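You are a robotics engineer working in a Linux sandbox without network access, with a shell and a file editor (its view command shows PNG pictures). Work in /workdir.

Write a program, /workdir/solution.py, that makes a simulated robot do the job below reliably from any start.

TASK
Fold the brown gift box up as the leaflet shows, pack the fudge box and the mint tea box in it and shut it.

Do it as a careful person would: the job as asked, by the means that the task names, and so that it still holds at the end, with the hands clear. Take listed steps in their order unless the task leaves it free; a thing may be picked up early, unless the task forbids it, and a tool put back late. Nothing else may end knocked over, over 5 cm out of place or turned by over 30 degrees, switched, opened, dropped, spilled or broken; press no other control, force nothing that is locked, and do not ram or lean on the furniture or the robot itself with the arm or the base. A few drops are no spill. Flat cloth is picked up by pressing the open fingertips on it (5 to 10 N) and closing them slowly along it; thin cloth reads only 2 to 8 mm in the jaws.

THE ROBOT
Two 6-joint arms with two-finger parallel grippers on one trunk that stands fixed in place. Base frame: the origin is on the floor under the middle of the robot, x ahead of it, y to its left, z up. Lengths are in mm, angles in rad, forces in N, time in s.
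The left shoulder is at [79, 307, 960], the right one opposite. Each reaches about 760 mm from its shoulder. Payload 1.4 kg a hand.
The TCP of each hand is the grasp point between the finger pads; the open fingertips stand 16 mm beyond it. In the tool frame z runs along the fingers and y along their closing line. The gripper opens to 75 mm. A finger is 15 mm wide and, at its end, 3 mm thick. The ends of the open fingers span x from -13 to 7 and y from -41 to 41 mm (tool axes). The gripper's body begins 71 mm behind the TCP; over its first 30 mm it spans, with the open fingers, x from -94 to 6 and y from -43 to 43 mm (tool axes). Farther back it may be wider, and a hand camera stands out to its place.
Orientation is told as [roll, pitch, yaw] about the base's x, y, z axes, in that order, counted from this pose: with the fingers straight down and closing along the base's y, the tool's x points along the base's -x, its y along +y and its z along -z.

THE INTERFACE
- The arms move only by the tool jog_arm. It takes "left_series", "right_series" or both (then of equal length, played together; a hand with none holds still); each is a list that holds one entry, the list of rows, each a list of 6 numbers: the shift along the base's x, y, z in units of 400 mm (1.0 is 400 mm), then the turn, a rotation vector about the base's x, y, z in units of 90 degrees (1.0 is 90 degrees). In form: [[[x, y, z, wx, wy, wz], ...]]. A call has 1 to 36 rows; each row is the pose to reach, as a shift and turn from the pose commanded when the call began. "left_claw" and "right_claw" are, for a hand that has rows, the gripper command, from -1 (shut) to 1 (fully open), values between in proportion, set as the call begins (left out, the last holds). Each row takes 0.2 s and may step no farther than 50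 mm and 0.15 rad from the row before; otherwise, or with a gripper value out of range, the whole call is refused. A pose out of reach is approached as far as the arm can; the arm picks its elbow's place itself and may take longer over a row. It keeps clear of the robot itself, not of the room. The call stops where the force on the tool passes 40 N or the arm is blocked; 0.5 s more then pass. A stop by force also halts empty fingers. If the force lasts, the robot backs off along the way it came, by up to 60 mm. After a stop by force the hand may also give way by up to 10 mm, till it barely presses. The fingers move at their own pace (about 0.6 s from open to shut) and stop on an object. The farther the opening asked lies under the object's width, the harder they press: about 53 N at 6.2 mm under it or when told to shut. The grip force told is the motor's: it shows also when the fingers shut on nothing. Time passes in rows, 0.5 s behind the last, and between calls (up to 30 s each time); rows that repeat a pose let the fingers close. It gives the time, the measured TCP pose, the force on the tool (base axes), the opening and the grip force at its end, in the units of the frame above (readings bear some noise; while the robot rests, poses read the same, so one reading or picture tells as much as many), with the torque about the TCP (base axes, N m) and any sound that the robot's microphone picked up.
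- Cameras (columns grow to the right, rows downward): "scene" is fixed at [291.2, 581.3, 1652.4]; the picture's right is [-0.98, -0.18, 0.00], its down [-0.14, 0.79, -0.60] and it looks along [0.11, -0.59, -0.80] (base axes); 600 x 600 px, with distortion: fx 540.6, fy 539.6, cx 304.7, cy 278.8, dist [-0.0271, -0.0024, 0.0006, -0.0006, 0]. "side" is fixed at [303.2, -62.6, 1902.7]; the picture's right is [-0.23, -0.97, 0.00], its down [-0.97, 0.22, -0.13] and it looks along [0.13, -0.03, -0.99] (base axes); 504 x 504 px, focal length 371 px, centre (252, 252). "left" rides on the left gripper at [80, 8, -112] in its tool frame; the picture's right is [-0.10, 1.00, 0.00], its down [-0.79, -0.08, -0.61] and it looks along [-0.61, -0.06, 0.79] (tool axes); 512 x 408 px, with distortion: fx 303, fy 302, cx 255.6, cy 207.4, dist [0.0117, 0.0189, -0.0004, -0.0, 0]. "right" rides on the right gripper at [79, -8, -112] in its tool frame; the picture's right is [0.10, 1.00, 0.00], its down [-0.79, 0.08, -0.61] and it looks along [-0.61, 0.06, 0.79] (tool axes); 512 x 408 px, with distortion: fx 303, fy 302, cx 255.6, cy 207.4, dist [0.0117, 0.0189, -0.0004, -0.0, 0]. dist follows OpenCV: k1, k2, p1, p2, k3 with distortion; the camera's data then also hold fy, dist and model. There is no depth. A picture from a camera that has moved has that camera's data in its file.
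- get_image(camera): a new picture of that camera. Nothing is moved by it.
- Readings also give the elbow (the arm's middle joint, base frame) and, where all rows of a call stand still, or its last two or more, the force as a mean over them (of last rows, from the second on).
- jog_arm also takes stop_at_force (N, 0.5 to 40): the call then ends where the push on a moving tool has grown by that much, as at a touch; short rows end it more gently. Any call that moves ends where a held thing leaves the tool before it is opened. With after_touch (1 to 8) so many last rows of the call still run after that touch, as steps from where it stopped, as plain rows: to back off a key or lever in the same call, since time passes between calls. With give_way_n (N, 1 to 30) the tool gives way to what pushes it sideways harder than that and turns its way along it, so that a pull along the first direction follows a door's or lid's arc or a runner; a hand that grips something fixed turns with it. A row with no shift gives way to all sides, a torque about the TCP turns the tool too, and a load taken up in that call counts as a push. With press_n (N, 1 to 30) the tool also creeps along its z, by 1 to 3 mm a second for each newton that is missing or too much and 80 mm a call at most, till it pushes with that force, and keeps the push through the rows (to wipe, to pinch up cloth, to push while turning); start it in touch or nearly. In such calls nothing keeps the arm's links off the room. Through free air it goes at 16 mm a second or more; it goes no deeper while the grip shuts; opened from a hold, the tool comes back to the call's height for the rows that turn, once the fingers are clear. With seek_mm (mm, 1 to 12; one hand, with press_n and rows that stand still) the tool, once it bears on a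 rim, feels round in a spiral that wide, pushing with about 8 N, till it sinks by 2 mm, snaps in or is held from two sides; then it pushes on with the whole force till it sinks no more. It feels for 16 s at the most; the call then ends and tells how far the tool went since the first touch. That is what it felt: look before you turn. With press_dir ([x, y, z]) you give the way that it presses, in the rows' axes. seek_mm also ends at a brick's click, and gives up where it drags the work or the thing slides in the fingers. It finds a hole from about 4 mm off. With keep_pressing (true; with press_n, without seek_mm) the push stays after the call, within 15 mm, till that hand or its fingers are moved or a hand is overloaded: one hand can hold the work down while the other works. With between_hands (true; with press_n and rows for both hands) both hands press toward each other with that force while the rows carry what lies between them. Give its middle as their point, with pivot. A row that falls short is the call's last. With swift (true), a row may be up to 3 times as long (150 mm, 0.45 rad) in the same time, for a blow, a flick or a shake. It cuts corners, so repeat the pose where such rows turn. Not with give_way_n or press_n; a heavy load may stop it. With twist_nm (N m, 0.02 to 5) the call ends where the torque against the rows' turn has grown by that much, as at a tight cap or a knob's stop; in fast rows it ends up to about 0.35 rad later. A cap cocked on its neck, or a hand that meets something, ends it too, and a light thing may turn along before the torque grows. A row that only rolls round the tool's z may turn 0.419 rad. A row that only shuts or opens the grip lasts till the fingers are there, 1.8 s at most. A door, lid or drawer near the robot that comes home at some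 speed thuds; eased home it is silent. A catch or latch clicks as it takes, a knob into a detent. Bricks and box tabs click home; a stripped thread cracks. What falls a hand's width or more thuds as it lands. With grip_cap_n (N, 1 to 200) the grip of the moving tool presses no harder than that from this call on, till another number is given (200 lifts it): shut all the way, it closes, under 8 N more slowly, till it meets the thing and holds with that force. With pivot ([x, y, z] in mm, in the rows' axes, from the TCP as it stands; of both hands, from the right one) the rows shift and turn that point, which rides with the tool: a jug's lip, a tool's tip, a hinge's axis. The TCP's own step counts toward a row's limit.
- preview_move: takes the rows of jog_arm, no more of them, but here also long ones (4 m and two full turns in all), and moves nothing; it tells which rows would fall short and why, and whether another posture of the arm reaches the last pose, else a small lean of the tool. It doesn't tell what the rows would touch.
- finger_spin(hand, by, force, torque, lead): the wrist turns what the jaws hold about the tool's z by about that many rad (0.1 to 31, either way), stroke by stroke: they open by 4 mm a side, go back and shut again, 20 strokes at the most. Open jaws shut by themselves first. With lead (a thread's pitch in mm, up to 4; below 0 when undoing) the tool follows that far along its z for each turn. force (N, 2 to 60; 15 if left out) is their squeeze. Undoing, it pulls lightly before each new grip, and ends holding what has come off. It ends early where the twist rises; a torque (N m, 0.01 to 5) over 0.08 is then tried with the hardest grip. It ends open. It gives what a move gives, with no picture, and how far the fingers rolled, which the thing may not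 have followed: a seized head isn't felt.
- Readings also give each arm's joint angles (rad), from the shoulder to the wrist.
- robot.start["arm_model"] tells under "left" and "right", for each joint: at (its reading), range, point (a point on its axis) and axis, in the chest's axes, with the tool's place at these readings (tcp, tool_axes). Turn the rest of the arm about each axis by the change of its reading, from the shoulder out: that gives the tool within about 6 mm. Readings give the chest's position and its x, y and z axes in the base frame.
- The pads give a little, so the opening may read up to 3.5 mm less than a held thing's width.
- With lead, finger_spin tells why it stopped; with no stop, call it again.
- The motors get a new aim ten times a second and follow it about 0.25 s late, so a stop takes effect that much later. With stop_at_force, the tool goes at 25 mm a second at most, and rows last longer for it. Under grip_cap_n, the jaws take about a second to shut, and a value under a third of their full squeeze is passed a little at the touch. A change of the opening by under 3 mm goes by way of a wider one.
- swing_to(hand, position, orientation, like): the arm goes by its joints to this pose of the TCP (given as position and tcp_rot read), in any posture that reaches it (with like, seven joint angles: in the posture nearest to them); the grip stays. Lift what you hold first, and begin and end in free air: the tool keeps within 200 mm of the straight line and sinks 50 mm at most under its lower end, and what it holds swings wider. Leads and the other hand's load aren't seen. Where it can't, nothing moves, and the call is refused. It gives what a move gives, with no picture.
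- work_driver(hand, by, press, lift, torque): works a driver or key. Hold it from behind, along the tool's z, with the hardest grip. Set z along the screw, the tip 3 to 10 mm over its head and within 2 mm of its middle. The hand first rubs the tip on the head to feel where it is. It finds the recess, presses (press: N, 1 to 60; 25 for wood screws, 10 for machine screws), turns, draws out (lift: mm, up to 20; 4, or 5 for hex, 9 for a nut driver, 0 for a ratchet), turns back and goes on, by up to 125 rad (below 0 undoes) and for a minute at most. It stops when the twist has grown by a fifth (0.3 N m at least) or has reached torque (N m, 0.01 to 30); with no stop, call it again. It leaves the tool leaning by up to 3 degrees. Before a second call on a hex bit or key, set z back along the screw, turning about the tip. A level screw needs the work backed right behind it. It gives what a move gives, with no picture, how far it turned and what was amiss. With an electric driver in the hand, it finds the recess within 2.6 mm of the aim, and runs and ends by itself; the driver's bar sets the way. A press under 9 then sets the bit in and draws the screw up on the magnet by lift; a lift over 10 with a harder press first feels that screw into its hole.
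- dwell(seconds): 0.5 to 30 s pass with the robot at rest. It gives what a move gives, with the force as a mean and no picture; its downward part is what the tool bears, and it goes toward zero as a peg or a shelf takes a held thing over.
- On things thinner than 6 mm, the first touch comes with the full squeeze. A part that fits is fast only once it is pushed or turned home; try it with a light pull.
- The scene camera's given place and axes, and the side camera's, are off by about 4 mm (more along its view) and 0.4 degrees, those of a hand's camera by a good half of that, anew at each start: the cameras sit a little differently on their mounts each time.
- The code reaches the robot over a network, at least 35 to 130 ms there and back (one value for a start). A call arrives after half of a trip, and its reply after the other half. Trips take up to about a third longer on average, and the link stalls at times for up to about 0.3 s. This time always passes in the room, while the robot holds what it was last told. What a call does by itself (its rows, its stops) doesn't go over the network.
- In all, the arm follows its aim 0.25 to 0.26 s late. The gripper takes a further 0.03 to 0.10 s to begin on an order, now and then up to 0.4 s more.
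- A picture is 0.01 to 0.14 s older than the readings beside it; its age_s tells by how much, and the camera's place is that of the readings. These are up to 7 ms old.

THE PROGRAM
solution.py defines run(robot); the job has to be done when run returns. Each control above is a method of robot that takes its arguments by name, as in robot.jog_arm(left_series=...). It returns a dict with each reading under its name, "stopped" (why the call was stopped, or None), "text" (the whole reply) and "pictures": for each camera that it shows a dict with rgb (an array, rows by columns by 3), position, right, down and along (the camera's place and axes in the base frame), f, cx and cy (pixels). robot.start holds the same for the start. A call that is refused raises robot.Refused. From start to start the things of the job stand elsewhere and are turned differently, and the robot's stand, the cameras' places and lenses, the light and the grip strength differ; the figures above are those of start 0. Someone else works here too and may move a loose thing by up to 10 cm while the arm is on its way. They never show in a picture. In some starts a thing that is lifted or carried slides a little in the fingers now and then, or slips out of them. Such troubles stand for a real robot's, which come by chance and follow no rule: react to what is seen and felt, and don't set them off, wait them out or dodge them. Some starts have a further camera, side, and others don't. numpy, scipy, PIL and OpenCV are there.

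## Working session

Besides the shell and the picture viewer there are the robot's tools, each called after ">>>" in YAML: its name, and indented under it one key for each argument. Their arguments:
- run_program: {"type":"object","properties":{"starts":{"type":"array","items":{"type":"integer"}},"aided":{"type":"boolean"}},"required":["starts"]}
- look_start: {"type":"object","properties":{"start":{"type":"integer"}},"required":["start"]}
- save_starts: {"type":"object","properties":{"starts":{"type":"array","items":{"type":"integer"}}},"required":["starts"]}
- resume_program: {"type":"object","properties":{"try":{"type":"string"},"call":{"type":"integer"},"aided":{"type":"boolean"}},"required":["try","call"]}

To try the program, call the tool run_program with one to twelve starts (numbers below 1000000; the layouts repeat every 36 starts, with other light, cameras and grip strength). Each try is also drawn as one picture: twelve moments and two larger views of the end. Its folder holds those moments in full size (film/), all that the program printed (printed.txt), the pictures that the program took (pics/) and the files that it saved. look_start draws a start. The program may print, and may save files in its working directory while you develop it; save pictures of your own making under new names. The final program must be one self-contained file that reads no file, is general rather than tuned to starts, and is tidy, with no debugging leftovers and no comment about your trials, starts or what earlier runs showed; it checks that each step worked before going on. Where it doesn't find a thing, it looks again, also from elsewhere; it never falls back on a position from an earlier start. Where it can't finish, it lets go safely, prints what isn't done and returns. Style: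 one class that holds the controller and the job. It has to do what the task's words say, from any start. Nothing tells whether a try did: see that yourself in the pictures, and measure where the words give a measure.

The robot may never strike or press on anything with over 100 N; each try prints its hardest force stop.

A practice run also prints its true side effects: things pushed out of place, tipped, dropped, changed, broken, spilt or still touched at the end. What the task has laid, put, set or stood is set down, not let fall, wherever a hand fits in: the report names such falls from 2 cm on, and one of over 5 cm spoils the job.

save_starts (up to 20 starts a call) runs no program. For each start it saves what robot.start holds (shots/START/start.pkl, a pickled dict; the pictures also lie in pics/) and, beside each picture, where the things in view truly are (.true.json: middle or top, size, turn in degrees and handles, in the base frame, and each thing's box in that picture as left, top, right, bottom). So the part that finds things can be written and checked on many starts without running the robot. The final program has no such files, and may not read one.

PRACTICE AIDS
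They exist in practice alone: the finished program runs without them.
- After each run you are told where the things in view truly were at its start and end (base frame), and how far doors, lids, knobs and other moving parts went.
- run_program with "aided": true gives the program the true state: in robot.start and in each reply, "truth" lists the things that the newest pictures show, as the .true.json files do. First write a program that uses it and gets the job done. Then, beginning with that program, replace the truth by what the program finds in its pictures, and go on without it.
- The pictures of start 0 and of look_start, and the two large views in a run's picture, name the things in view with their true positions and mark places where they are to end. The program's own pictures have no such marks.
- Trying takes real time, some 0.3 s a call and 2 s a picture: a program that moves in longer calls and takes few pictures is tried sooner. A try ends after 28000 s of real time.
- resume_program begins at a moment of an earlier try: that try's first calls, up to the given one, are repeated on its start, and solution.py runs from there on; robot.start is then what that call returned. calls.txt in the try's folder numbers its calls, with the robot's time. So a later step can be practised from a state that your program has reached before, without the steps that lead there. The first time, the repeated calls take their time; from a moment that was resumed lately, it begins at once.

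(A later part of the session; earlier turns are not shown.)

```bash
cd /workdir; cat src/f_pack.py; cat tools/devtail.py exp/all.py exp/lid.py exp/lidr.py; cat /tmp/f.sh /tmp/g.sh /tmp/r2.py
```

```text
    # ------------------------------------------------------------------ the small boxes

    def room(self, hand, pose):
        """How much room a hand has in this pose: to the trunk, the wall and the leaflet, and in its joints."""
        q = self.posture(hand, *pose[:2])
        if q is None:
            return -np.inf
        tip, axes, axis, point = self.chain(hand, q)
        balls = np.r_[tip + np.array([(80, 0, -128), (-15, 0, -100), (-70, 0, -90)]) @ axes.T,
                      [point[4] - 40 * axis[4], point[4] + 40 * axis[4]]]
        trunk = np.hypot(np.maximum(balls[:, 0] - 152, 0), balls[:, 2] - np.clip(balls[:, 2], *TRUNK)) - 15
        ahead, left, up = ((balls - (*self.leaflet[:2], TABLE)) @ turn('z', self.leaflet[2])).T
        leaflet = np.hypot(np.maximum(0.47 * up - 0.88 * ahead, 0), np.maximum(left, 0))
        limits = self.arms[hand].limits
        return min((np.min([trunk, leaflet, balls[:, 1] - self.table[2]], axis=0) - (20, 48, 48, 36, 36)).min(),
                   2 * np.degrees(np.minimum(q - limits[:, 0], limits[:, 1] - q).min()) - 12, np.degrees(q[2]) - 48)

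    def grasp_pose(self, hand, place, lean, back=0.0, height=9.0):
        axes = tool(0, lean, 0)
        return self.at(hand, vec(0, 0, height) - back * axes[:, 2], axes, box=place)

    def choose_grasp(self, hand, place, leans):
        """The way round and the lean with most room for gripping a small box across its width, or None."""
        grasps = [(vec(*place[:2], yaw), lean) for lean in leans for yaw in (place[2] + 90) % 180 + vec(-270, -90, 90)
                  if abs(yaw) < 115]
        rooms = [min(40, *(self.room(hand, self.grasp_pose(hand, *grasp, *off)) for off in ((0, 9), (70, 9), (70, 45))))
                 for grasp in grasps]
        return grasps[int(np.argmax(rooms))] if max(rooms, default=0) > 0 else None

    def find_item(self, name, views):
        """Looks for a small box in these pictures, and then with all cameras from one place after another.

        Pictures from afar are coarse: while they agree with the place that is known, that place is kept.
        """
        for spot in [None] + SURVEY + [(450, 330, 230, 0, 25, 0), (330, 330, 230, 0, 0, 45)]:
            if spot:
                self.hover(spot)
                views = [self.look(camera) for camera in (*HANDS, *self.fixed)]
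            place = self.spot_item(name, views)
            if place is not None:
                if self.items[name] is None or np.linalg.norm((place - self.items[name])[:2]) > 40:
                    self.items[name] = place
                if spot:
                    self.hover(PARK, self.box[1])
                return
        raise RuntimeError(f'the {name} is not to be seen')

    def in_box(self, points):
        """Points of the base frame in the gift box's frame."""
        return (points - np.r_[self.box[:2], TABLE]) @ turn('z', self.box[2])

    def is_inside(self, name):
        return self.angles['left inner wall'] > 90 and (np.abs(self.in_box(np.r_[self.items[name][:2], 0])[:2]) < (64, 100)).all()

    def pick(self, hand, name, place, lean):
        """Looks at a small box from close by, grips it and lifts it a little."""
        floor, gap, lifted = (3, ITEMS[name][1] + 14, 92) if self.is_inside(name) else (0, OPEN, 35)
        self.swing({hand: self.grasp_pose(hand, place, lean, 70, 45 + lifted - 35)}, {hand: gap})
        for _ in range(3):
            self.move({hand: self.grasp_pose(hand, place, lean, 70)}, rest=1)
            before, view = place, self.look(hand)
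            place, fit = self.fit_item(name, view, lambda x: self.item_corners(name, x, floor), place, (16, 16, 8))
            self.trace(f'item {place} {fit:.2f}')
            if fit < 0.7:
                self.items[name] = self.spot_item(name, [view])
                raise RuntimeError(f'the {name} is no longer where it was')
            self.items[name] = place
            if np.linalg.norm(place - before) < 15:
                break
        self.move({hand: [self.grasp_pose(hand, place, lean, back, 9 + floor) for back in (40, 0)]}, step=12, rest=1)
        self.grip({hand: 0}, rows=5, grip_cap_n=30)
        self.trace('gripped')
        self.load = hand, name, place, lean
        self.move({hand: self.grasp_pose(hand, place, lean, 0, lifted)}, step=12)
        self.check_grip(hand, name)

    def grips(self, hand, name):
        return abs(self.gap(hand) - ITEMS[name][1] + 1) < 5

    def check_grip(self, hand, name):
        if not self.grips(hand, name):
            raise RuntimeError(f'the {name} is not in the hand')

    def put_back(self, hand, name, place, lean):
        """Lays a small box that is still in the hand down where it was picked up."""
        if self.grips(hand, name):
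            height = 95 if self.place_of(hand)[1] < 200 else 40
            self.lift(hand, max(height - self.place_of(hand)[2], 0))
            self.move({hand: [self.grasp_pose(hand, place, lean, 0, z) for z in (height, 9)]}, step=12, rest=2)

    def in_hand(self, hand, name, axes):
        """How far the middle of a held box's bottom lies from the fingertips, as its near end shows."""
        def corners(x):
            return view.tip + (CORNERS * ITEMS[name] + (x[0], 0, x[1] - 9)) @ axes @ view.tool.T

        self.check_grip(hand, name)
        view = self.look(hand)
        view.clear[int(self.project(view, view.tip)[0][1]) - 30:] = False
        x, fit = self.fit_item(name, view, corners, np.zeros(2), (6, 4))
        self.trace(f'in hand {x} {fit:.2f}')
        return vec(x[0], 0, x[1]) * (fit > 0.7) - (0, 0, 9)

    def set_down(self, hand, name, lean, frame, spots, floor=0.0):
        """Carries the held box by way of these spots in a frame, lowers it till it bears and lets go."""
        axes = tool(0, lean, 0)
        middle = self.in_hand(hand, name, axes)

        def pose(spot, press=0.0):
            return self.at(hand, spot - middle, axes, press * DOWN, frame)

        goal = vec(*spots[-1][:2], floor)
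        self.move({hand: [pose(vec(*spot)) for spot in spots] + [pose(goal + (0, 0, 12))]}, step=12)
        self.check_grip(hand, name)
        self.move({hand: [pose(goal), pose(goal, 3)]}, step=4, rest=1)
        self.trace('down')
        self.load = None
        self.grip({hand: ITEMS[name][1] + 9}, grip_cap_n=200)
        self.move({hand: [pose(goal), pose(goal + (-8, 0, 30)), pose(goal + (-25, 0, 100))]}, step=15)

    def store(self, hand, name, spot):
        """Lays a small box at a spot beside the work, lengthwise ahead."""
        leans = [lean for lean in (30, 15, 0, 45, -15) if self.room(hand, self.grasp_pose(hand, spot, lean)) > 0]
        grasp = self.choose_grasp(hand, self.items[name], leans)
        if grasp is None:
            self.turn_near(hand, name)
            return
        self.pick(hand, name, *grasp)
        self.move({hand: self.grasp_pose(hand, spot, grasp[1], 0, 40)}, step=15)
        self.set_down(hand, name, grasp[1], spot, [(0, 0, 25)])
        self.items[name] = spot

    def turn_near(self, hand, name):
        """Hooks a fingertip behind the near end of a small box that lies too far off, and swings that end closer."""
        x, y, yaw = self.items[name]
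        bearing = np.degrees(np.arctan2(*(vec(x, y) - self.arms[hand].point[1, :2])[::-1]))
        slant = (yaw - bearing + 90) % 180 - 90
        pivot = vec(x, y, 0) + turn('z', bearing + slant) @ vec(27, 0, 0)

        def pose(angle, off=0.0, height=4.0):
            point = turn('z', angle) @ vec(-65, -np.sign(slant) * (ITEMS[name][1] / 2 + 3 + off), height) + (24, 0, 0)
            return self.touch(hand, point * (1, SIDE[hand], 1), tool(0, 50, 0), DOWN, box=(*pivot[:2], bearing))

        off = next((off for off in range(14, -15, -4) if self.posture(hand, *pose(slant, off + 4, 45)[:2]) is not None), 0)
        self.swing({hand: pose(slant, off - 40, 90)}, {hand: 0})
        self.move({hand: [pose(slant, off, 45), pose(slant, off)]}, step=10, rest=1)
        self.trace('hooked')
        self.move({hand: [pose(angle) for angle in np.linspace(slant, 0, 7)] + [pose(0, 15), pose(0, 15, 70)]}, step=10)
        self.items[name] = None

    def look_inside(self, hand, name):
        """Where a small box lies in the gift box, in its frame, or None."""
        self.move({hand: self.at(hand, (-10, 25, 135), tool(5, 10, -90))}, gaps={hand: OPEN}, rest=1)
        view = self.look(hand)
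        rim = np.array([(u, v, 67) for u in (-61, 61) for v in (-93, 93)])
        view.clear &= self.cover(view, rim @ turn('z', self.box[2]).T + (*self.box[:2], TABLE))
        place = self.spot_item(name, [view])
        if place is None:
            return None
        self.items[name], fit = self.fit_item(name, view, lambda x: self.item_corners(name, x, 3), place, (8, 8, 6))
        self.trace(f'inside {self.items[name]} {fit:.2f}')
        return self.in_box(self.item_corners(name, self.items[name]))

    def pack(self, hand, name, place, lean):
        """Puts a small box into the gift box on this hand's side, against the back wall."""
        u = 65 - ITEMS[name][0] / 2
        self.pick(hand, name, place, lean)
        way = [(-20, 260, 50)] * (not self.is_inside(name)) + [(-20, 190, 95)]
        self.move({hand: [self.at(hand, spot, tool(0, lean, 0)) for spot in way]}, step=20)
        self.set_down(hand, name, lean, self.box, [(u - 20, 190, 86), (u - 15, 40, 88), (u, 40, 80), (u, 40, 50)], 3)

# ======== development harness
import pickle, base64, traceback, zlib
np.set_printoptions(suppress=True, precision=1, linewidth=200)
import builtins
DEVLOG = []
def print(*a): DEVLOG.append(' '.join(map(str, a)))
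class Tap:
    def __init__(s, robot, n=0):
        s.r = robot; s.Refused = robot.Refused; s.start = robot.start; s.n = n; s.log = []; s.truth = {}; s.note(robot.start); s.job = None
    def note(s, rep):
        for t in rep.get('truth') or []: s.truth[t['name'].replace('brown gift box ', '')] = t
    def __getattr__(s, name):
        def call(**kw):
            rep = getattr(s.r, name)(**kw); s.n += 1; s.note(rep)
            slim = dict(rep); slim['pictures'] = {k: {a: b for a, b in p.items() if a != 'rgb'} for k, p in (rep.get('pictures') or {}).items()}
            s.log.append((s.n, name, kw, slim, s.job.state() if name == 'get_image' else None))
            if name != 'get_image':
                extra = [l for l in rep['text'].split('\n') if l.strip() and not any(k in l for k in ('time_s', '_position', 'tcp_rot', 'ft_force', '_moment', 'finger_gap', 'gripper_force', 'joint angles', '_elbow', 'joints allow', 'chest ', 'stops so far', 'mean', 'head pan'))]
                if extra: print(f'   #{s.n} NOTE', str(extra)[:300])
            return rep
        return call
def short(n): return ''.join(w[0].upper() if w in HANDS else w[:2] for w in n.split())
class Dev(GiftBoxPacker):
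    failures = 0; load = None; marks = {}; unsure = False; clicks = 0; fine = 0; only = ''
    def state(s): return pickle.dumps({k: v for k, v in s.__dict__.items() if k not in ('robot', 'reading', 'views')} | {'reading': {k: v for k, v in s.reading.items() if k not in ('pictures', 'truth', 'arm_model')}})
    def mark(s, name):
        s.marks[name] = (s.robot.n, s.state(), dict(s.robot.truth)); print(f'== {name} call {s.robot.n} t={s.reading["time_s"]:.0f}', s.true())
    def true(s):
        T = s.robot.truth; b = T.get('brown gift box')
        return ' '.join(f"{short(n)}={t['now']:.{s.fine}f}" for n, t in sorted(T.items()) if 'now' in t and abs(t['now']) > 1.5 and re.search(s.only, n)) + (f" box{[int(x) for x in b['centre']]}{b['yaw'] + 90:.0f}/{b['tilt']}" if b else '')
    def say(s, tag='', hands=HANDS):
        out = []
        for h in hands:
            tip, R, _ = s.true_pose(h); t2, R2, _ = s.true_pose(h, s.arms[h].aim); m = turn('z', -s.box[2]) * vec(1, SIDE[h], 1)[:, None]
            out.append(f"{h[0].upper()}{s.place_of(h).round().astype(int)} e{(m @ (tip - t2)).round().astype(int)} a{np.degrees(np.linalg.norm(logm(R @ R2.T))):.0f} F{(m @ s.reading[h + '_ft_force']).round().astype(int)} g{s.gap(h):.1f}")
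        print(f'#{s.robot.n}', tag, ' '.join(out), '|', s.true())
    def trace(s, tag): s.say(tag, [h for h in HANDS if s.arms[h].push[2] > -10 and s.place_of(h)[1] < 290] or HANDS)
    def measure(s, *hinges, **kw):
        b = s.box.copy(); sup = GiftBoxPacker.measure(s, *hinges, **kw)
        print(f'#{s.robot.n} EST {sup:.2f} {s.box} d{s.box - b}', ' '.join(f'{short(n)}={s.angles[n]:.0f}' for n in hinges), '|', s.true()); return sup
    est = measure
    def shows(s, views, name, instead):
        v = GiftBoxPacker.shows(s, views, name, instead); t = s.robot.truth.get(name, {}).get('now')
        print(f'#{s.robot.n} SHOWS {name} {v:.2f} true {t}')
        if t is not None and (v < (0.4 if name == 'lid' else -0.45)) != (abs(t - instead) < abs(t - s.angles[name])): SUMMARY.append(f'(shows {short(name)} {v:.2f} true {t:.0f})')
        return v if t is None or not TRUTH_CHECKS else 1.0 if abs(t - instead) > abs(t - s.angles[name]) else -1.0
    def items_true(s): return ' '.join(f"{n[0]}{[int(x) for x in t['centre']]}{t['yaw']:.0f}/{t['tilt']}" for n in ITEMS for t in [s.robot.truth.get(n)] if t)
    def attempt(s, what, step, *a):
        def logged(*a):
            try: step(*a)
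            except Exception as e:
                where = '<'.join([f.name for f in traceback.extract_tb(e.__traceback__) if f.name not in ('logged', 'move', 'play')][::-1][:3])
                SUMMARY.append(f'[{s.index} #{s.robot.n} {where}: {str(e)[:90]}]'); s.say('FAIL ' + where); s.fails += 1
                if s.fails >= MAX_FAILS: raise SystemError('enough')
                raise
        s.index = [st[0] for st in s.steps()].index(what); s.mark(str(s.index)); print('   ', what, s.items_true())
        return GiftBoxPacker.attempt(s, what, logged, *a)
    fails = 0
    def run_from(s, first, last=99):
        for st in s.steps()[first:last]:
            if not s.attempt(*st): return SUMMARY.append('GAVE UP')
        s.mark('end'); SUMMARY.append('DONE')
    def snap(s, *names):
        for n in names: s.robot.get_image(camera=n) if n in HANDS or n in s.fixed else None
SUMMARY = []; VERBOSE = False; TRUTH_CHECKS = False; MAX_FAILS = 5
def run(robot):
    if RESUME:
        n, st, T = pickle.loads(zlib.decompress(base64.b64decode(RESUME[min(RESUME, key=lambda t: abs(t - robot.start['time_s']))])))
        g = Dev.__new__(Dev); g.__dict__.update(pickle.loads(st)); g.robot = Tap(robot, n); g.robot.truth = T | g.robot.truth
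    else:
        g = Dev(Tap(robot))
    g.robot.job = g
    for a in g.arms.values(): a.__dict__.setdefault('rise', 0.0); a.__dict__.setdefault('bears', np.zeros(3))
    try: experiment(g)
    except Exception as e: print(traceback.format_exc()[-700:]); g.say('died'); SUMMARY.append('DIED ' + repr(e)[:80])
    finally:
        open('dev.txt', 'w').write('\n'.join(DEVLOG)); builtins.print('\n'.join(DEVLOG) if VERBOSE else ' '.join(SUMMARY))
        pickle.dump(dict(log=g.robot.log, marks=g.marks, end=g.state()), open('log.pkl', 'wb'))
def experiment(g):
    g.run_from(0)
def experiment(g):
    global MAX_FAILS
    MAX_FAILS = 1
    Dev.only = 'lid|tuck|back wall'; Dev.fine = 0
    g.angles.update({'lid': 0, 'tuck flap': 0})
    g.let_go('left')
    g.run_from(16)
def experiment(g):
    global MAX_FAILS
    MAX_FAILS = 4
    Dev.only = 'lid|tuck|back wall'; Dev.fine = 0
    g.angles.update({'lid': 0, 'tuck flap': 0}); g.items = dict.fromkeys(ITEMS)
    def trace(s, tag): s.say(tag, [h for h in HANDS if s.place_of(h)[1] < 290] or HANDS)
    Dev.trace = trace
    Dev.steepest = lambda s, h, p: GiftBoxPacker.steepest(s, h, p) - (0 if s.fails else 22)
    g.let_go('left')
    g.run_from(16)
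#!/bin/bash
# f.sh RUN FROM TO : a step's log without the finished hinges
W=400 /workdir/tools/log.sh $1 | sed -n "/^== $2 /,/^== $3 /p" | sed -E 's/[LR](baea|frea|inwa|ouwa|wato)=[0-9-]+ //g' | cut -c1-${W:-200}
#!/bin/bash
# g.sh RUN : compact lid log
W=400 /tmp/f.sh $1 16 end | grep -vE "^ |^Trouble|EST|^Trace|^SystemE" | sed -E 's/ a[0-9]+ / /g; s/, 74[0-9]\]/]/; s/frwa=[0-9]+ //; s/[LR]liwi=[0-9]+ //g; s/(g[0-9]+)\.[0-9]/\1/g; s/^#[0-9]+ //' | cut -c1-${W:-140}
import sys; sys.path.insert(0,'/workdir/tools')
from chk import *
L=loadlog(sys.argv[1]); g=revive(L['end']); 
for n,name,kw,rep,st in L['log']:
    if st is not None and n<int(sys.argv[2]): last=st
g.box=revive(last).box
print(g.box)
for n,name,kw,rep,st in L['log']:
    if int(sys.argv[2])<=n<=int(sys.argv[3]) and name!='get_image':
        g.reading=rep; T={t['name'].replace('brown gift box ',''):t for t in rep.get('truth') or []}; b=T.get('brown gift box')
        print(n,len(kw.get('left_series',[[]])[0]),*[f"{h[0]} {g.place_of(h).round()} F{np.array(rep[h+'_ft_force']).round()}" for h in S.HANDS], b and (b['centre'],b['yaw']+90,b['tilt']), [round(T[k]['now']) for k in ('lid','tuck flap','right lid wing','back wall') if k in T])
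```

```bash
cd /workdir; cat src/c_eye.py
```

```text
    # ------------------------------------------------------------------ the cameras

    def look(self, name):
        """A new picture with its camera's true place, and what its colours say about each pixel."""
        picture = self.robot.get_image(camera=name)['pictures'][name]
        axes = Rotation.from_matrix(np.c_[picture['right'], picture['down'], picture['along']]).as_matrix()
        view = SimpleNamespace(
            name=name, position=np.array(picture['position']), axes=axes, centre=vec(picture['cx'], picture['cy']),
            focal=vec(picture['f'], picture.get('fy', picture['f'])), lens=picture.get('dist', np.zeros(5)))
        if name in HANDS:
            view.joints = self.joints(name)
            tip, axes = self.chain(name, self.motors(name))[:2]
            view.tip, view.tool, _ = self.true_pose(name)
            view.position = view.tip + view.tool @ (axes.T @ (view.position - tip) + self.arms[name].camera_shift)
            view.axes = view.tool @ axes.T @ view.axes
        else:
            view.tip = view.position
            view = self.shifted(view, self.fixed[name])
        red, green, blue = np.log(cv2.GaussianBlur(picture['rgb'].astype(np.float32), (0, 0), 0.7) + 4).transpose(2, 0, 1)
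        warm, light, tint = red - blue, (red + green + blue) / 3, green - red
        view.clear = self.clear_of_arms(view, light.shape)
        if name not in self.tones:
            seen = view.clear & self.draw(view, [self.rectangle(300, 750, -450, 450)], light.shape)
            seen &= light > np.percentile(light[seen], 35) if seen.any() else False
            grey = seen & (warm < np.percentile(warm[seen], 15) + 0.15) if seen.any() else view.clear
            self.tones[name] = [np.median(layer[grey]) for layer in (warm, light, tint)]
        warm, view.light, view.tint = (layer - tone for layer, tone in zip((warm, light, tint), self.tones[name]))
        colour = np.clip(view.light + 2.4, 0, 1)
        view.items = dict(zip(ITEMS, ((-2 * view.tint - np.clip(warm, 0, 1.1)) * colour > 0.16, view.tint * colour > 0.11)))
        view.warm = warm + 0.55 * np.clip(view.light, -0.9, 0)
        lit = view.clear & (view.light > -1.15)
        view.card = np.clip((view.warm - 0.22) / 0.14, -1, 1) * lit
        return view

    @staticmethod
    def shifted(view, change):
        """The view after its hand, or a fixed camera, has shifted and turned a little."""
        view, spin = copy(view), expm(change[3:])
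        view.position = view.tip + change[:3] + spin @ (view.position - view.tip)
        view.axes = spin @ view.axes
        return view

    @staticmethod
    def project(view, points):
        """Pixels of points, and their depths."""
        seen = (points - view.position) @ view.axes
        depth = seen[..., 2]
        flat = seen[..., :2] / np.maximum(depth, 5)[..., None]
        square = np.minimum((flat ** 2).sum(-1, keepdims=True), 1.5)
        flat = flat * (1 + square * (view.lens[0] + square * view.lens[1]))
        return flat * view.focal + view.centre, depth

    @staticmethod
    def rectangle(x0, x1, y0, y1):
        return np.array([(x0, y0, TABLE), (x1, y0, TABLE), (x1, y1, TABLE), (x0, y1, TABLE)], float)

    def draw(self, view, polygons, shape=None):
        """The pixels that these polygons cover."""
        mask = np.zeros(view.card.shape if shape is None else shape, np.uint8)
        for polygon in polygons:
            if np.linalg.norm(polygon[2] - polygon[0]) > 400:
                polygon = np.linspace(polygon, np.roll(polygon, -1, 0), 20, False, axis=1).reshape(-1, 3)
            pixels, depth = self.project(view, polygon)
            if (depth > 10).sum() > 2:
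                cv2.fillPoly(mask, [np.round(pixels[depth > 10] * 8).astype(np.int32)], 1, shift=3)
        return mask > 0

    def cover(self, view, solid, mask=None):
        """Marks the pixels that a convex solid covers."""
        mask = np.zeros(view.card.shape, np.uint8) if mask is None else mask
        pixels, depth = self.project(view, solid)
        if (depth > 10).sum() > 2:
            cv2.fillConvexPoly(mask, cv2.convexHull(np.round(pixels[depth > 10] * 8).astype(np.int32)), 1, shift=3)
        return mask > 0

    def clear_of_arms(self, view, shape):
        """The pixels that the robot's trunk, arms and fingers leave free."""
        mask = np.zeros(shape, np.uint8)
        self.cover(view, np.array([(x, y, z) for x in (-120, 25, 152) for y in range(-450, 451, 60) for z in TRUNK]), mask)
        for hand in HANDS:
            tip, axes, _ = self.true_pose(hand)
            _, _, axis, point = self.chain(hand, self.joints(hand))
            solids = [np.r_[FINGER * (1, 0, 1), FINGER][[0, 1, 2, k, 6, 7, 8, 9, k + 7, 13]] * (1, s, 1)
                      + (0, s * self.gap(hand) / 2, 0) for s in (1, -1) for k in (2, 3, 4, 5)]
            solids.append(np.array([(x, y, z) for x in (-94, 6) for y in (-46, 46) for z in (-85, -115)]))
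            for solid in solids:
                self.cover(view, tip + solid @ axes.T, mask)
            if hand == view.name:
                continue
            wrist, camera = tip + axes @ vec(-44, 0, -125), tip + axes @ vec(80, 0, -128)
            elbow = point[2] + 55 * unit(np.cross(point[3] - point[2], axis[2]) * np.sign(axis[2] @ np.cross(
                point[2] - point[1], point[3] - point[2])))
            for start, end, radius in ((point[0], point[1], 60), (point[1], point[2], 48), (point[2], elbow, 52),
                                       (elbow, point[3], 42), (point[3], wrist, 42), (wrist, camera, 12),
                                       (camera, camera, 26), (point[4], point[4] + 40 * SIDE[hand] * axis[4], 42)):
                for pixel, depth in zip(*self.project(view, np.linspace(start, end, 10))):
                    if depth > radius:
                        cv2.circle(mask, tuple(map(int, pixel)), int(view.focal[0] * radius / depth), 1, -1)
        return cv2.dilate(mask, np.ones((11, 11) if view.name in HANDS else (5, 5))) == 0

    def from_above(self, view, layer, height=0.0):
        """A picture's layer as a map of the plane at this height over the table."""
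        pixels, depth = self.project(view, np.dstack([MAP_X, MAP_Y, np.full_like(MAP_X, TABLE + height)]))
        pixels = np.where(depth[..., None] > 20, pixels, -9).astype(np.float32)
        return cv2.remap(layer.astype(np.float32), pixels[..., 0], pixels[..., 1], cv2.INTER_LINEAR)

    @staticmethod
    def search(evidence, outlines, margin, yaws):
        """The x, y and yaw at which a shape, with a margin of something else round it, fits a map best."""
        half = int(max(np.abs(outline).max() for outline in outlines) * 1.1 / CELL) + margin + 2
        best = -np.inf, None
        for yaw in yaws:
            inside = np.zeros((2 * half + 1,) * 2, np.uint8)
            for outline in outlines:
                cells = (outline[:, :2] @ turn('z', yaw)[:2, :2].T)[:, ::-1] / CELL + half
                cv2.fillPoly(inside, [np.round(cells * 8).astype(np.int32)], 1, shift=3)
            around = cv2.dilate(inside, np.ones((2 * margin + 1,) * 2)) - inside
            kernel = (inside / inside.sum() - around / max(around.sum(), 1)).astype(np.float32) / 2
            score = cv2.filter2D(evidence.astype(np.float32), -1, kernel, borderType=cv2.BORDER_CONSTANT)
            cell = np.unravel_index(score.argmax(), score.shape)
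            if score[cell] > best[0]:
                best = score[cell], vec(MAP_X[cell], MAP_Y[cell], yaw)
        return best

    @staticmethod
    def climb(score, x, steps, rounds=4):
        """Pattern search for the best score, with steps that halve."""
        best = score(x)
        for steps in (np.diag(steps) / 2 ** k for k in range(rounds)):
            for _ in range(12):
                before = best
                for step in np.r_[steps, -steps]:
                    value = score(x + step)
                    if value > best:
                        best, x = value, x + step
                if best == before:
                    break
        return x

    def find_edges(self, view, polygons, reach):
        """Points along the polygons' outline, and how far off the edge of card lies from each."""
        corners = np.vstack(polygons)
        offsets = np.cumsum([0] + [len(polygon) for polygon in polygons])
        following = np.concatenate([np.roll(np.arange(a, b), -1) for a, b in zip(offsets, offsets[1:])])
        counts = (np.linalg.norm(corners[following] - corners, axis=1) // 6).astype(int)
        first = np.repeat(np.arange(len(corners)), counts)
        share = np.concatenate([(np.arange(n) + 0.5) / n for n in counts if n])[:, None]
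        blend = np.zeros((len(first), len(corners)))
        np.put_along_axis(blend, np.c_[first, following[first]], np.c_[1 - share, share], 1)
        pixels, depth = self.project(view, blend @ corners)
        along = self.project(view, blend @ corners + 0.01 * (corners[following] - corners)[first])[0] - pixels
        normal = along[:, ::-1] * (1, -1) / (np.linalg.norm(along, axis=1, keepdims=True) + 1e-9)

        def sample(layer, distances, outside=0.0):
            spots = pixels[:, None] + normal[:, None] * np.asarray(distances)[:, None]
            return map_coordinates(layer.astype(np.float32), [spots[..., 1], spots[..., 0]], order=1, cval=outside)

        covered = self.draw(view, polygons)
        normal *= np.sign(sample(covered, [-2.5]) - sample(covered, [2.5]))
        keep = (depth > 40) & (sample(covered, [2.5, 5]).max(1) < 0.1) & (sample(view.clear, [-4, 0, 4]).min(1) > 0.9)
        blend, pixels, normal = blend[keep], pixels[keep], normal[keep]
        distances = np.arange(-reach - 3, reach + 3.1, 0.5)
        card, warm, light, clear = (sample(layer, distances) for layer in (view.card, view.warm, view.light, view.clear))
        inner, outer = slice(4, -8), slice(8, -4)
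        score = (np.minimum(warm[:, inner], 0.5) - np.maximum(warm[:, outer], 0)) * 3
        score += np.clip(light[:, inner] - light[:, outer], 0, 0.6) * 1.5
        score *= (card[:, :-12] > 0.2) & (card[:, 12:] < 0.1) & (clear[:, :-12] > 0.9) & (clear[:, 12:] > 0.9)
        distances = distances[6:-6]
        peak = score.max(1, keepdims=True, initial=0)
        weight = np.clip(score - 0.6 * peak, 0, None) * (np.abs(distances - distances[score.argmax(1)][:, None]) < 2)
        offset = (weight * distances).sum(1) / (weight.sum(1) + 1e-9)
        return blend, normal, (pixels * normal).sum(1) + offset, peak[:, 0] > 0.35

    def match(self, scene, x, spread, reaches, slack=None):
        """Fits x so that each outline in scene(x), a list of (view, polygons), lies on the edges seen.

        Gives x, what the pictures tell about it (inverse covariance) and the share of the outline found.
        """
        count = len(x)
        slack = [1e-3] * len(scene(x)) if slack is None else slack
        prior = np.diag(np.r_[spread, np.repeat(slack, 2)] ** -2.0)
        start, change = x, np.zeros(len(prior))
        for reach in reaches:
            edges = [self.find_edges(view, polygons, reach) for view, polygons in scene(x)]
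            found = np.concatenate([edge[3] for edge in edges])

            def misses(x):
                return np.concatenate([(self.project(view, blend @ np.vstack(polygons))[0] * normal).sum(1) - target
                                       for (view, polygons), (blend, normal, target, _) in zip(scene(x), edges)])

            miss = misses(x)
            slope = np.zeros((len(miss), len(prior)))
            slope[:, :count] = np.array([(misses(x + step) - miss) / step.sum() for step in np.diag(spread) / 100]).T
            rows = np.cumsum([0] + [len(edge[3]) for edge in edges])
            for i, edge in enumerate(edges):
                slope[rows[i]:rows[i + 1], count + 2 * i:count + 2 * i + 2] = edge[1]
            miss = miss - slope[:, :count] @ change[:count]
            for i in range(6):
                weight = 0.3 * found / (1 + ((miss + slope @ change) / max(reach / (2 + i), 0.7)) ** 2)
                told = slope.T @ (slope * weight[:, None])
                change = -np.linalg.solve(told + prior, slope.T @ (weight * miss))
            x = start + change[:count]
        hits = found & (np.abs(miss + slope @ change) < 1.5)
        return x, told[:count, :count], hits.sum() / (len(hits) + 15)

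    # ------------------------------------------------------------------ the things on the table

    def panels(self, box=None, angles=None, level=1.5):
        """The outlines of the box's panels in the base frame; level is the depth within the card."""
        x, y, yaw = self.box if box is None else box
        angles = {**self.angles, **(angles or {})}
        frames, outlines = {None: (turn('z', yaw), vec(x, y, TABLE + 1.5))}, []
        for name, (parent, point, axis, outline) in PANELS.items():
            rotation, shift = frames[parent]
            fold, point = expm(vec(*axis, 0) * np.radians(angles[name])), vec(*point, 0)
            frames[name] = rotation, shift = rotation @ fold, shift + rotation @ (point - fold @ point)
            outlines.append(np.c_[outline, np.full(len(outline), level - 1.5)] @ rotation.T + shift)
        return outlines

    def find_blank(self, views):
        """Finds the flat blank and gives how sure that is."""
        weights = [0.4 if view.name in HANDS else 1.0 for view in views]
        maps = [weight * self.from_above(view, view.card * (view.warm < 0.66)) for weight, view in zip(weights, views)]
        evidence = sum(maps) / np.maximum(sum(np.abs(layer) for layer in maps), 0.4)
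        flat = [np.array(panel[3], float) for panel in PANELS.values()]
        score, box = self.search(evidence, flat, 4, np.arange(-180, 180, 5))
        self.box, _, _ = self.match(lambda box: [(view, self.panels(box, level=3)) for view in views], box,
                                    vec(20, 20, 5), (8, 5, 3, 3), [30 if view.name in HANDS else 3 for view in views])
        return score

    def align_fixed(self, views):
        """Sets each fixed camera so that it sees the flat blank where it is taken to be."""
        flat = self.panels(level=3)
        for view in views:
            change, _, support = self.match(lambda x: [(self.shifted(view, x), flat)], np.zeros(6),
                                            vec(5, 5, 5, 0.008, 0.008, 0.008), (8, 5, 3, 3))
            if support > 0.3:
                self.fixed[view.name] = self.fixed[view.name] + change

    def learn_errors(self, view, sightings):
        """Learns from a hand's picture of the flat blank how its readings are off. Gives whether it fitted."""
        arm, flat = self.arms[view.name], self.panels(level=3)
        _, _, jacobian, effect = self.error_model(view.name, view.joints)
        play = jacobian @ jacobian.T * np.radians(0.2) ** 2 + np.diag(vec(0.5, 0.5, 0.5, 0.002, 0.002, 0.002) ** 2)
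        doubt = effect @ arm.doubt @ effect.T + play
        spread, change = np.sqrt(np.diag(doubt)), np.zeros(6)
        if spread[3:].max() > 0.015:
            def overlap(x):
                inside = self.draw(self.shifted(view, x), flat)
                return 2 * view.card[inside].sum() - view.card[cv2.dilate(np.uint8(inside), np.ones((21, 21))) > 0].sum()

            change = self.climb(overlap, change, spread, 3)
        change, told, support = self.match(lambda x: [(self.shifted(view, x), flat)], change, 2 * spread, (14, 8, 5, 3, 3))
        if support < 0.6:
            return False
        sightings.append((effect, effect @ arm.errors + change, np.linalg.solve(np.eye(6) + told @ play, told)))
        trust = np.ones(len(sightings))
        for _ in range(8):
            arm.doubt = np.linalg.inv(np.diag(HIDDEN ** -2.0) + sum(
                share * effect.T @ weight @ effect for share, (effect, _, weight) in zip(trust, sightings)))
            arm.errors = arm.doubt @ sum(
                share * effect.T @ weight @ seen for share, (effect, seen, weight) in zip(trust, sightings))
            trust = [1 / (1 + (seen - effect @ arm.errors) @ weight @ (seen - effect @ arm.errors) / 15)
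                     for effect, seen, weight in sightings]
        return trust[-1] > 0.3

    def learn_fingertips(self, hand, views):
        """Finds where the camera sits against the open fingertips, from their corners in its pictures."""
        view, arm = views[-1], self.arms[hand]
        light = np.percentile([other.light for other in views], 70, axis=0).astype(np.float32)
        corners = np.array([(APEX[0], s * (self.gap(hand) / 2 + APEX[1]), 0) for s in (1, -1)]) @ view.tool.T + view.tip
        seen = []
        for x, y in self.project(view, corners)[0].astype(int):
            window = cv2.resize(np.exp(light[y - 22:y + 22, x - 22:x + 22]), None, fx=4, fy=4, interpolation=cv2.INTER_CUBIC)
            dark = window < (np.median(window[:30]) + np.percentile(window[-30:], 10)) / 2
            labels = cv2.connectedComponents(np.uint8(dark))[1]
            rows, columns = np.nonzero(labels == np.bincount(labels[-1], labels[-1] > 0).argmax())
            top = rows < rows.min() + 8
            seen.append(vec(columns[top].mean(), rows[top].mean()) / 4 + (x - 22.375, y - 22.375))

        def miss(shift):
            return (self.project(view, corners - view.tool @ shift)[0] - seen).ravel()

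        slope = np.array([miss(step) - miss(np.zeros(3)) for step in np.eye(3)]).T
        shift = -np.linalg.solve(slope.T @ slope + 0.1 * np.eye(3), slope.T @ miss(np.zeros(3)))
        if np.abs(shift).max() < 7 and np.abs(miss(shift)).max() < 2.5:
            arm.camera_shift = arm.camera_shift + shift
            arm.errors[15:18] -= shift

    def map_room(self, views):
        """Finds the table's edges, and the left front corner and the turn of the leaflet that stands on it."""
        seen = [self.from_above(view, view.clear) > 0.99 for view in views]
        grey = sum(self.from_above(view, (view.card < -0.3) * 2.0 - 1) * mask for view, mask in zip(views, seen))
        grey = np.clip(grey / np.maximum(sum(seen), 1), -0.6, 0.6) - 0.05
        grey[self.footprint(self.panels(), 10)] = 0.5

        def best_run(profile):
            total = np.r_[0, np.cumsum(profile)]
            return np.unravel_index(np.triu(total[None] - total[:, None]).argmax(), (len(total),) * 2)

        front, back = best_run(grey[:, np.abs(MAP_Y[0]) < 350].sum(1))
        right, left = best_run(grey[front:front + int(350 / CELL)].sum(0))
        self.table = MAP_X[front, 0], MAP_X[back - 1, 0], MAP_Y[0, right], MAP_Y[0, left - 1]

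        rises, counts = np.zeros_like(MAP_X), np.zeros_like(MAP_X)
        for view in views:
            paper = self.from_above(view, view.light + 0.5 * view.warm)
            usable = self.from_above(view, view.clear & (view.card < 0.7)) > 0.99
            usable = usable[:-3] & usable[3:]
            rises[1:-2] += (np.clip(paper[3:] - paper[:-3], 0, 0.35) - 0.12) * usable
            counts[1:-2] += usable
        rises = np.where(MAP_X > self.table[0] + 250, rises / (counts + 0.5), -0.1)
        rises[self.footprint(self.panels(), 0)] = -0.1
        strip = np.array([(-4, LEAFLET[0] / 2), (4, LEAFLET[0] / 2), (4, -LEAFLET[0] / 2), (-4, -LEAFLET[0] / 2)])
        _, (x, y, yaw) = self.search(rises, [strip], 0, np.arange(-35, 35, 1.5))
        self.leaflet = vec(x - sin(yaw) * LEAFLET[0] / 2, y + cos(yaw) * LEAFLET[0] / 2, yaw)

    @staticmethod
    def footprint(polygons, margin):
        """The map's cells under these polygons or within the margin of them."""
        mask = np.zeros(MAP_X.shape, np.uint8)
        for polygon in polygons:
            cells = (polygon[:, 1::-1] - (MAP_Y[0, 0], MAP_X[0, 0])) / CELL
            cv2.fillPoly(mask, [np.round(cells * 8).astype(np.int32)], 1, shift=3)
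        return cv2.distanceTransform(1 - mask, cv2.DIST_L2, 3) * CELL <= margin

    def leaflet_faces(self):
        """The leaflet's foot and its leaning board."""
        width, depth, height = LEAFLET
        foot = np.array([(0, 0, 0), (depth, 0, 0), (depth, -width, 0), (0, -width, 0)])
        board = np.array([(0, 0, 0), (0.53 * height, 0, height), (0.53 * height, -width, height), (0, -width, 0)])
        return [face @ turn('z', self.leaflet[2]).T + (*self.leaflet[:2], TABLE) for face in (foot, board)]

    def look_at_table(self, names=None):
        """Pictures in which only what has the bare table behind it counts."""
        views = [self.look(name) for name in names or (*HANDS, *self.fixed)]
        for view in views:
            size = np.ones((13, 13) if view.name in HANDS else (5, 5))
            bare = self.draw(view, [self.rectangle(*self.table)]) & ~self.draw(view, self.leaflet_faces())
            view.clear &= cv2.erode(np.uint8(bare), size) > 0
            view.card = view.card * view.clear * (view.tint > -0.45)
        return views

    def measure(self, *hinges, by=None, views=None, wide=False):
        """Measures where the box stands, as one hand sees it if that is named, and the angles of these hinges.

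        Gives the share of the box's outline that was found.
        """
        views = views or self.look_at_table()

        def outlines(x):
            return self.panels(x[:3], dict(zip(hinges, x[3:])))

        def overlap(x):
            polygons = outlines(x)
            return sum(view.card[self.draw(view, polygons)].sum() / (3 if view.name in HANDS else 1) for view in views)

        x = np.r_[self.box, [self.angles[name] for name in hinges]]
        if wide:
            seeds = [x + np.r_[dx, dy, yaw, np.zeros(len(hinges))] for yaw in (-30, -15, 0, 15, 30)
                     for dx in range(-120, 121, 30) for dy in range(-120, 121, 30)]
            x = max(seeds, key=overlap)
        x = self.climb(overlap, x, np.r_[16, 16, 4, [16] * len(hinges)], 3)
        x, _, support = self.match(lambda x: [(view, polygons) for polygons in [outlines(x)] for view in views], x,
                                   np.r_[5, 5, 2, [6] * len(hinges)], (5, 3, 3),
                                   [0.5 if view.name == by else 3.0 if view.name in HANDS else 0.7 for view in views])
        self.box = x[:3]
        self.angles.update(zip(hinges, x[3:]))
        return support

    def shows(self, views, name, instead):
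        """How far the pictures speak for a hinge's supposed angle (1) or for another one instead (-1)."""
        supposed, other = self.panels(), self.panels(angles={name: instead})
        votes = np.concatenate([((self.draw(view, supposed) * 1.0 - self.draw(view, other)) * view.card).ravel()
                                / (3 if view.name in HANDS else 1) for view in views])
        return votes.sum() / (np.abs(votes).sum() + 30)

    @staticmethod
    def item_corners(name, place, height=0.0):
        return (CORNERS * ITEMS[name]) @ turn('z', place[2]).T + (*place[:2], TABLE + height)

    def spot_item(self, name, views):
        """Where on the table a small box lies in these pictures, or None."""
        maps = [cv2.morphologyEx(self.from_above(view, view.items[name] & view.clear, 15), cv2.MORPH_CLOSE, np.ones((5, 5)))
                for view in views]
        seen = sum(self.from_above(view, view.clear, 15) for view in views)
        evidence = (2 * np.clip(1.5 * sum(maps) / np.maximum(seen, 0.7), 0, 1) - 1) * np.minimum(seen, 1)
        evidence[~self.footprint([self.rectangle(*self.table)], 20)] = -1
        outline = (CORNERS * ITEMS[name])[[0, 2, 6, 4]]
        score, place = self.search(evidence, [outline], 3, np.arange(-90, 90, 6))
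        return place if score > 0.4 else None

    def fit_item(self, name, view, corners, x, steps):
        """Fits x so that the solid corners(x) covers a small box in a picture. Also gives how well it does."""
        pixels = cv2.morphologyEx(np.uint8(view.items[name] & view.clear), cv2.MORPH_OPEN, np.ones((3, 3)))
        labels = cv2.connectedComponents(cv2.dilate(pixels, np.ones((15, 15))))[1] * pixels
        votes = np.bincount(labels[self.cover(view, corners(x))], minlength=2)[1:]
        if votes.max() < 100:
            return x, 0.0
        blob = cv2.findNonZero(np.uint8(np.isin(labels, 1 + np.flatnonzero(votes > 0.1 * votes.max()))))
        shape = cv2.fillConvexPoly(np.zeros_like(pixels), cv2.convexHull(blob), 1) > 0
        known = view.clear & (shape | (view.light < 0.35))
        evidence = (2.0 * shape - 1) * known
        x = self.climb(lambda x: evidence[self.cover(view, corners(x))].sum(), x, steps, 5)
        model = self.cover(view, corners(x))
        return x, (model & shape & known).sum() / ((model | shape) & known).sum()
```

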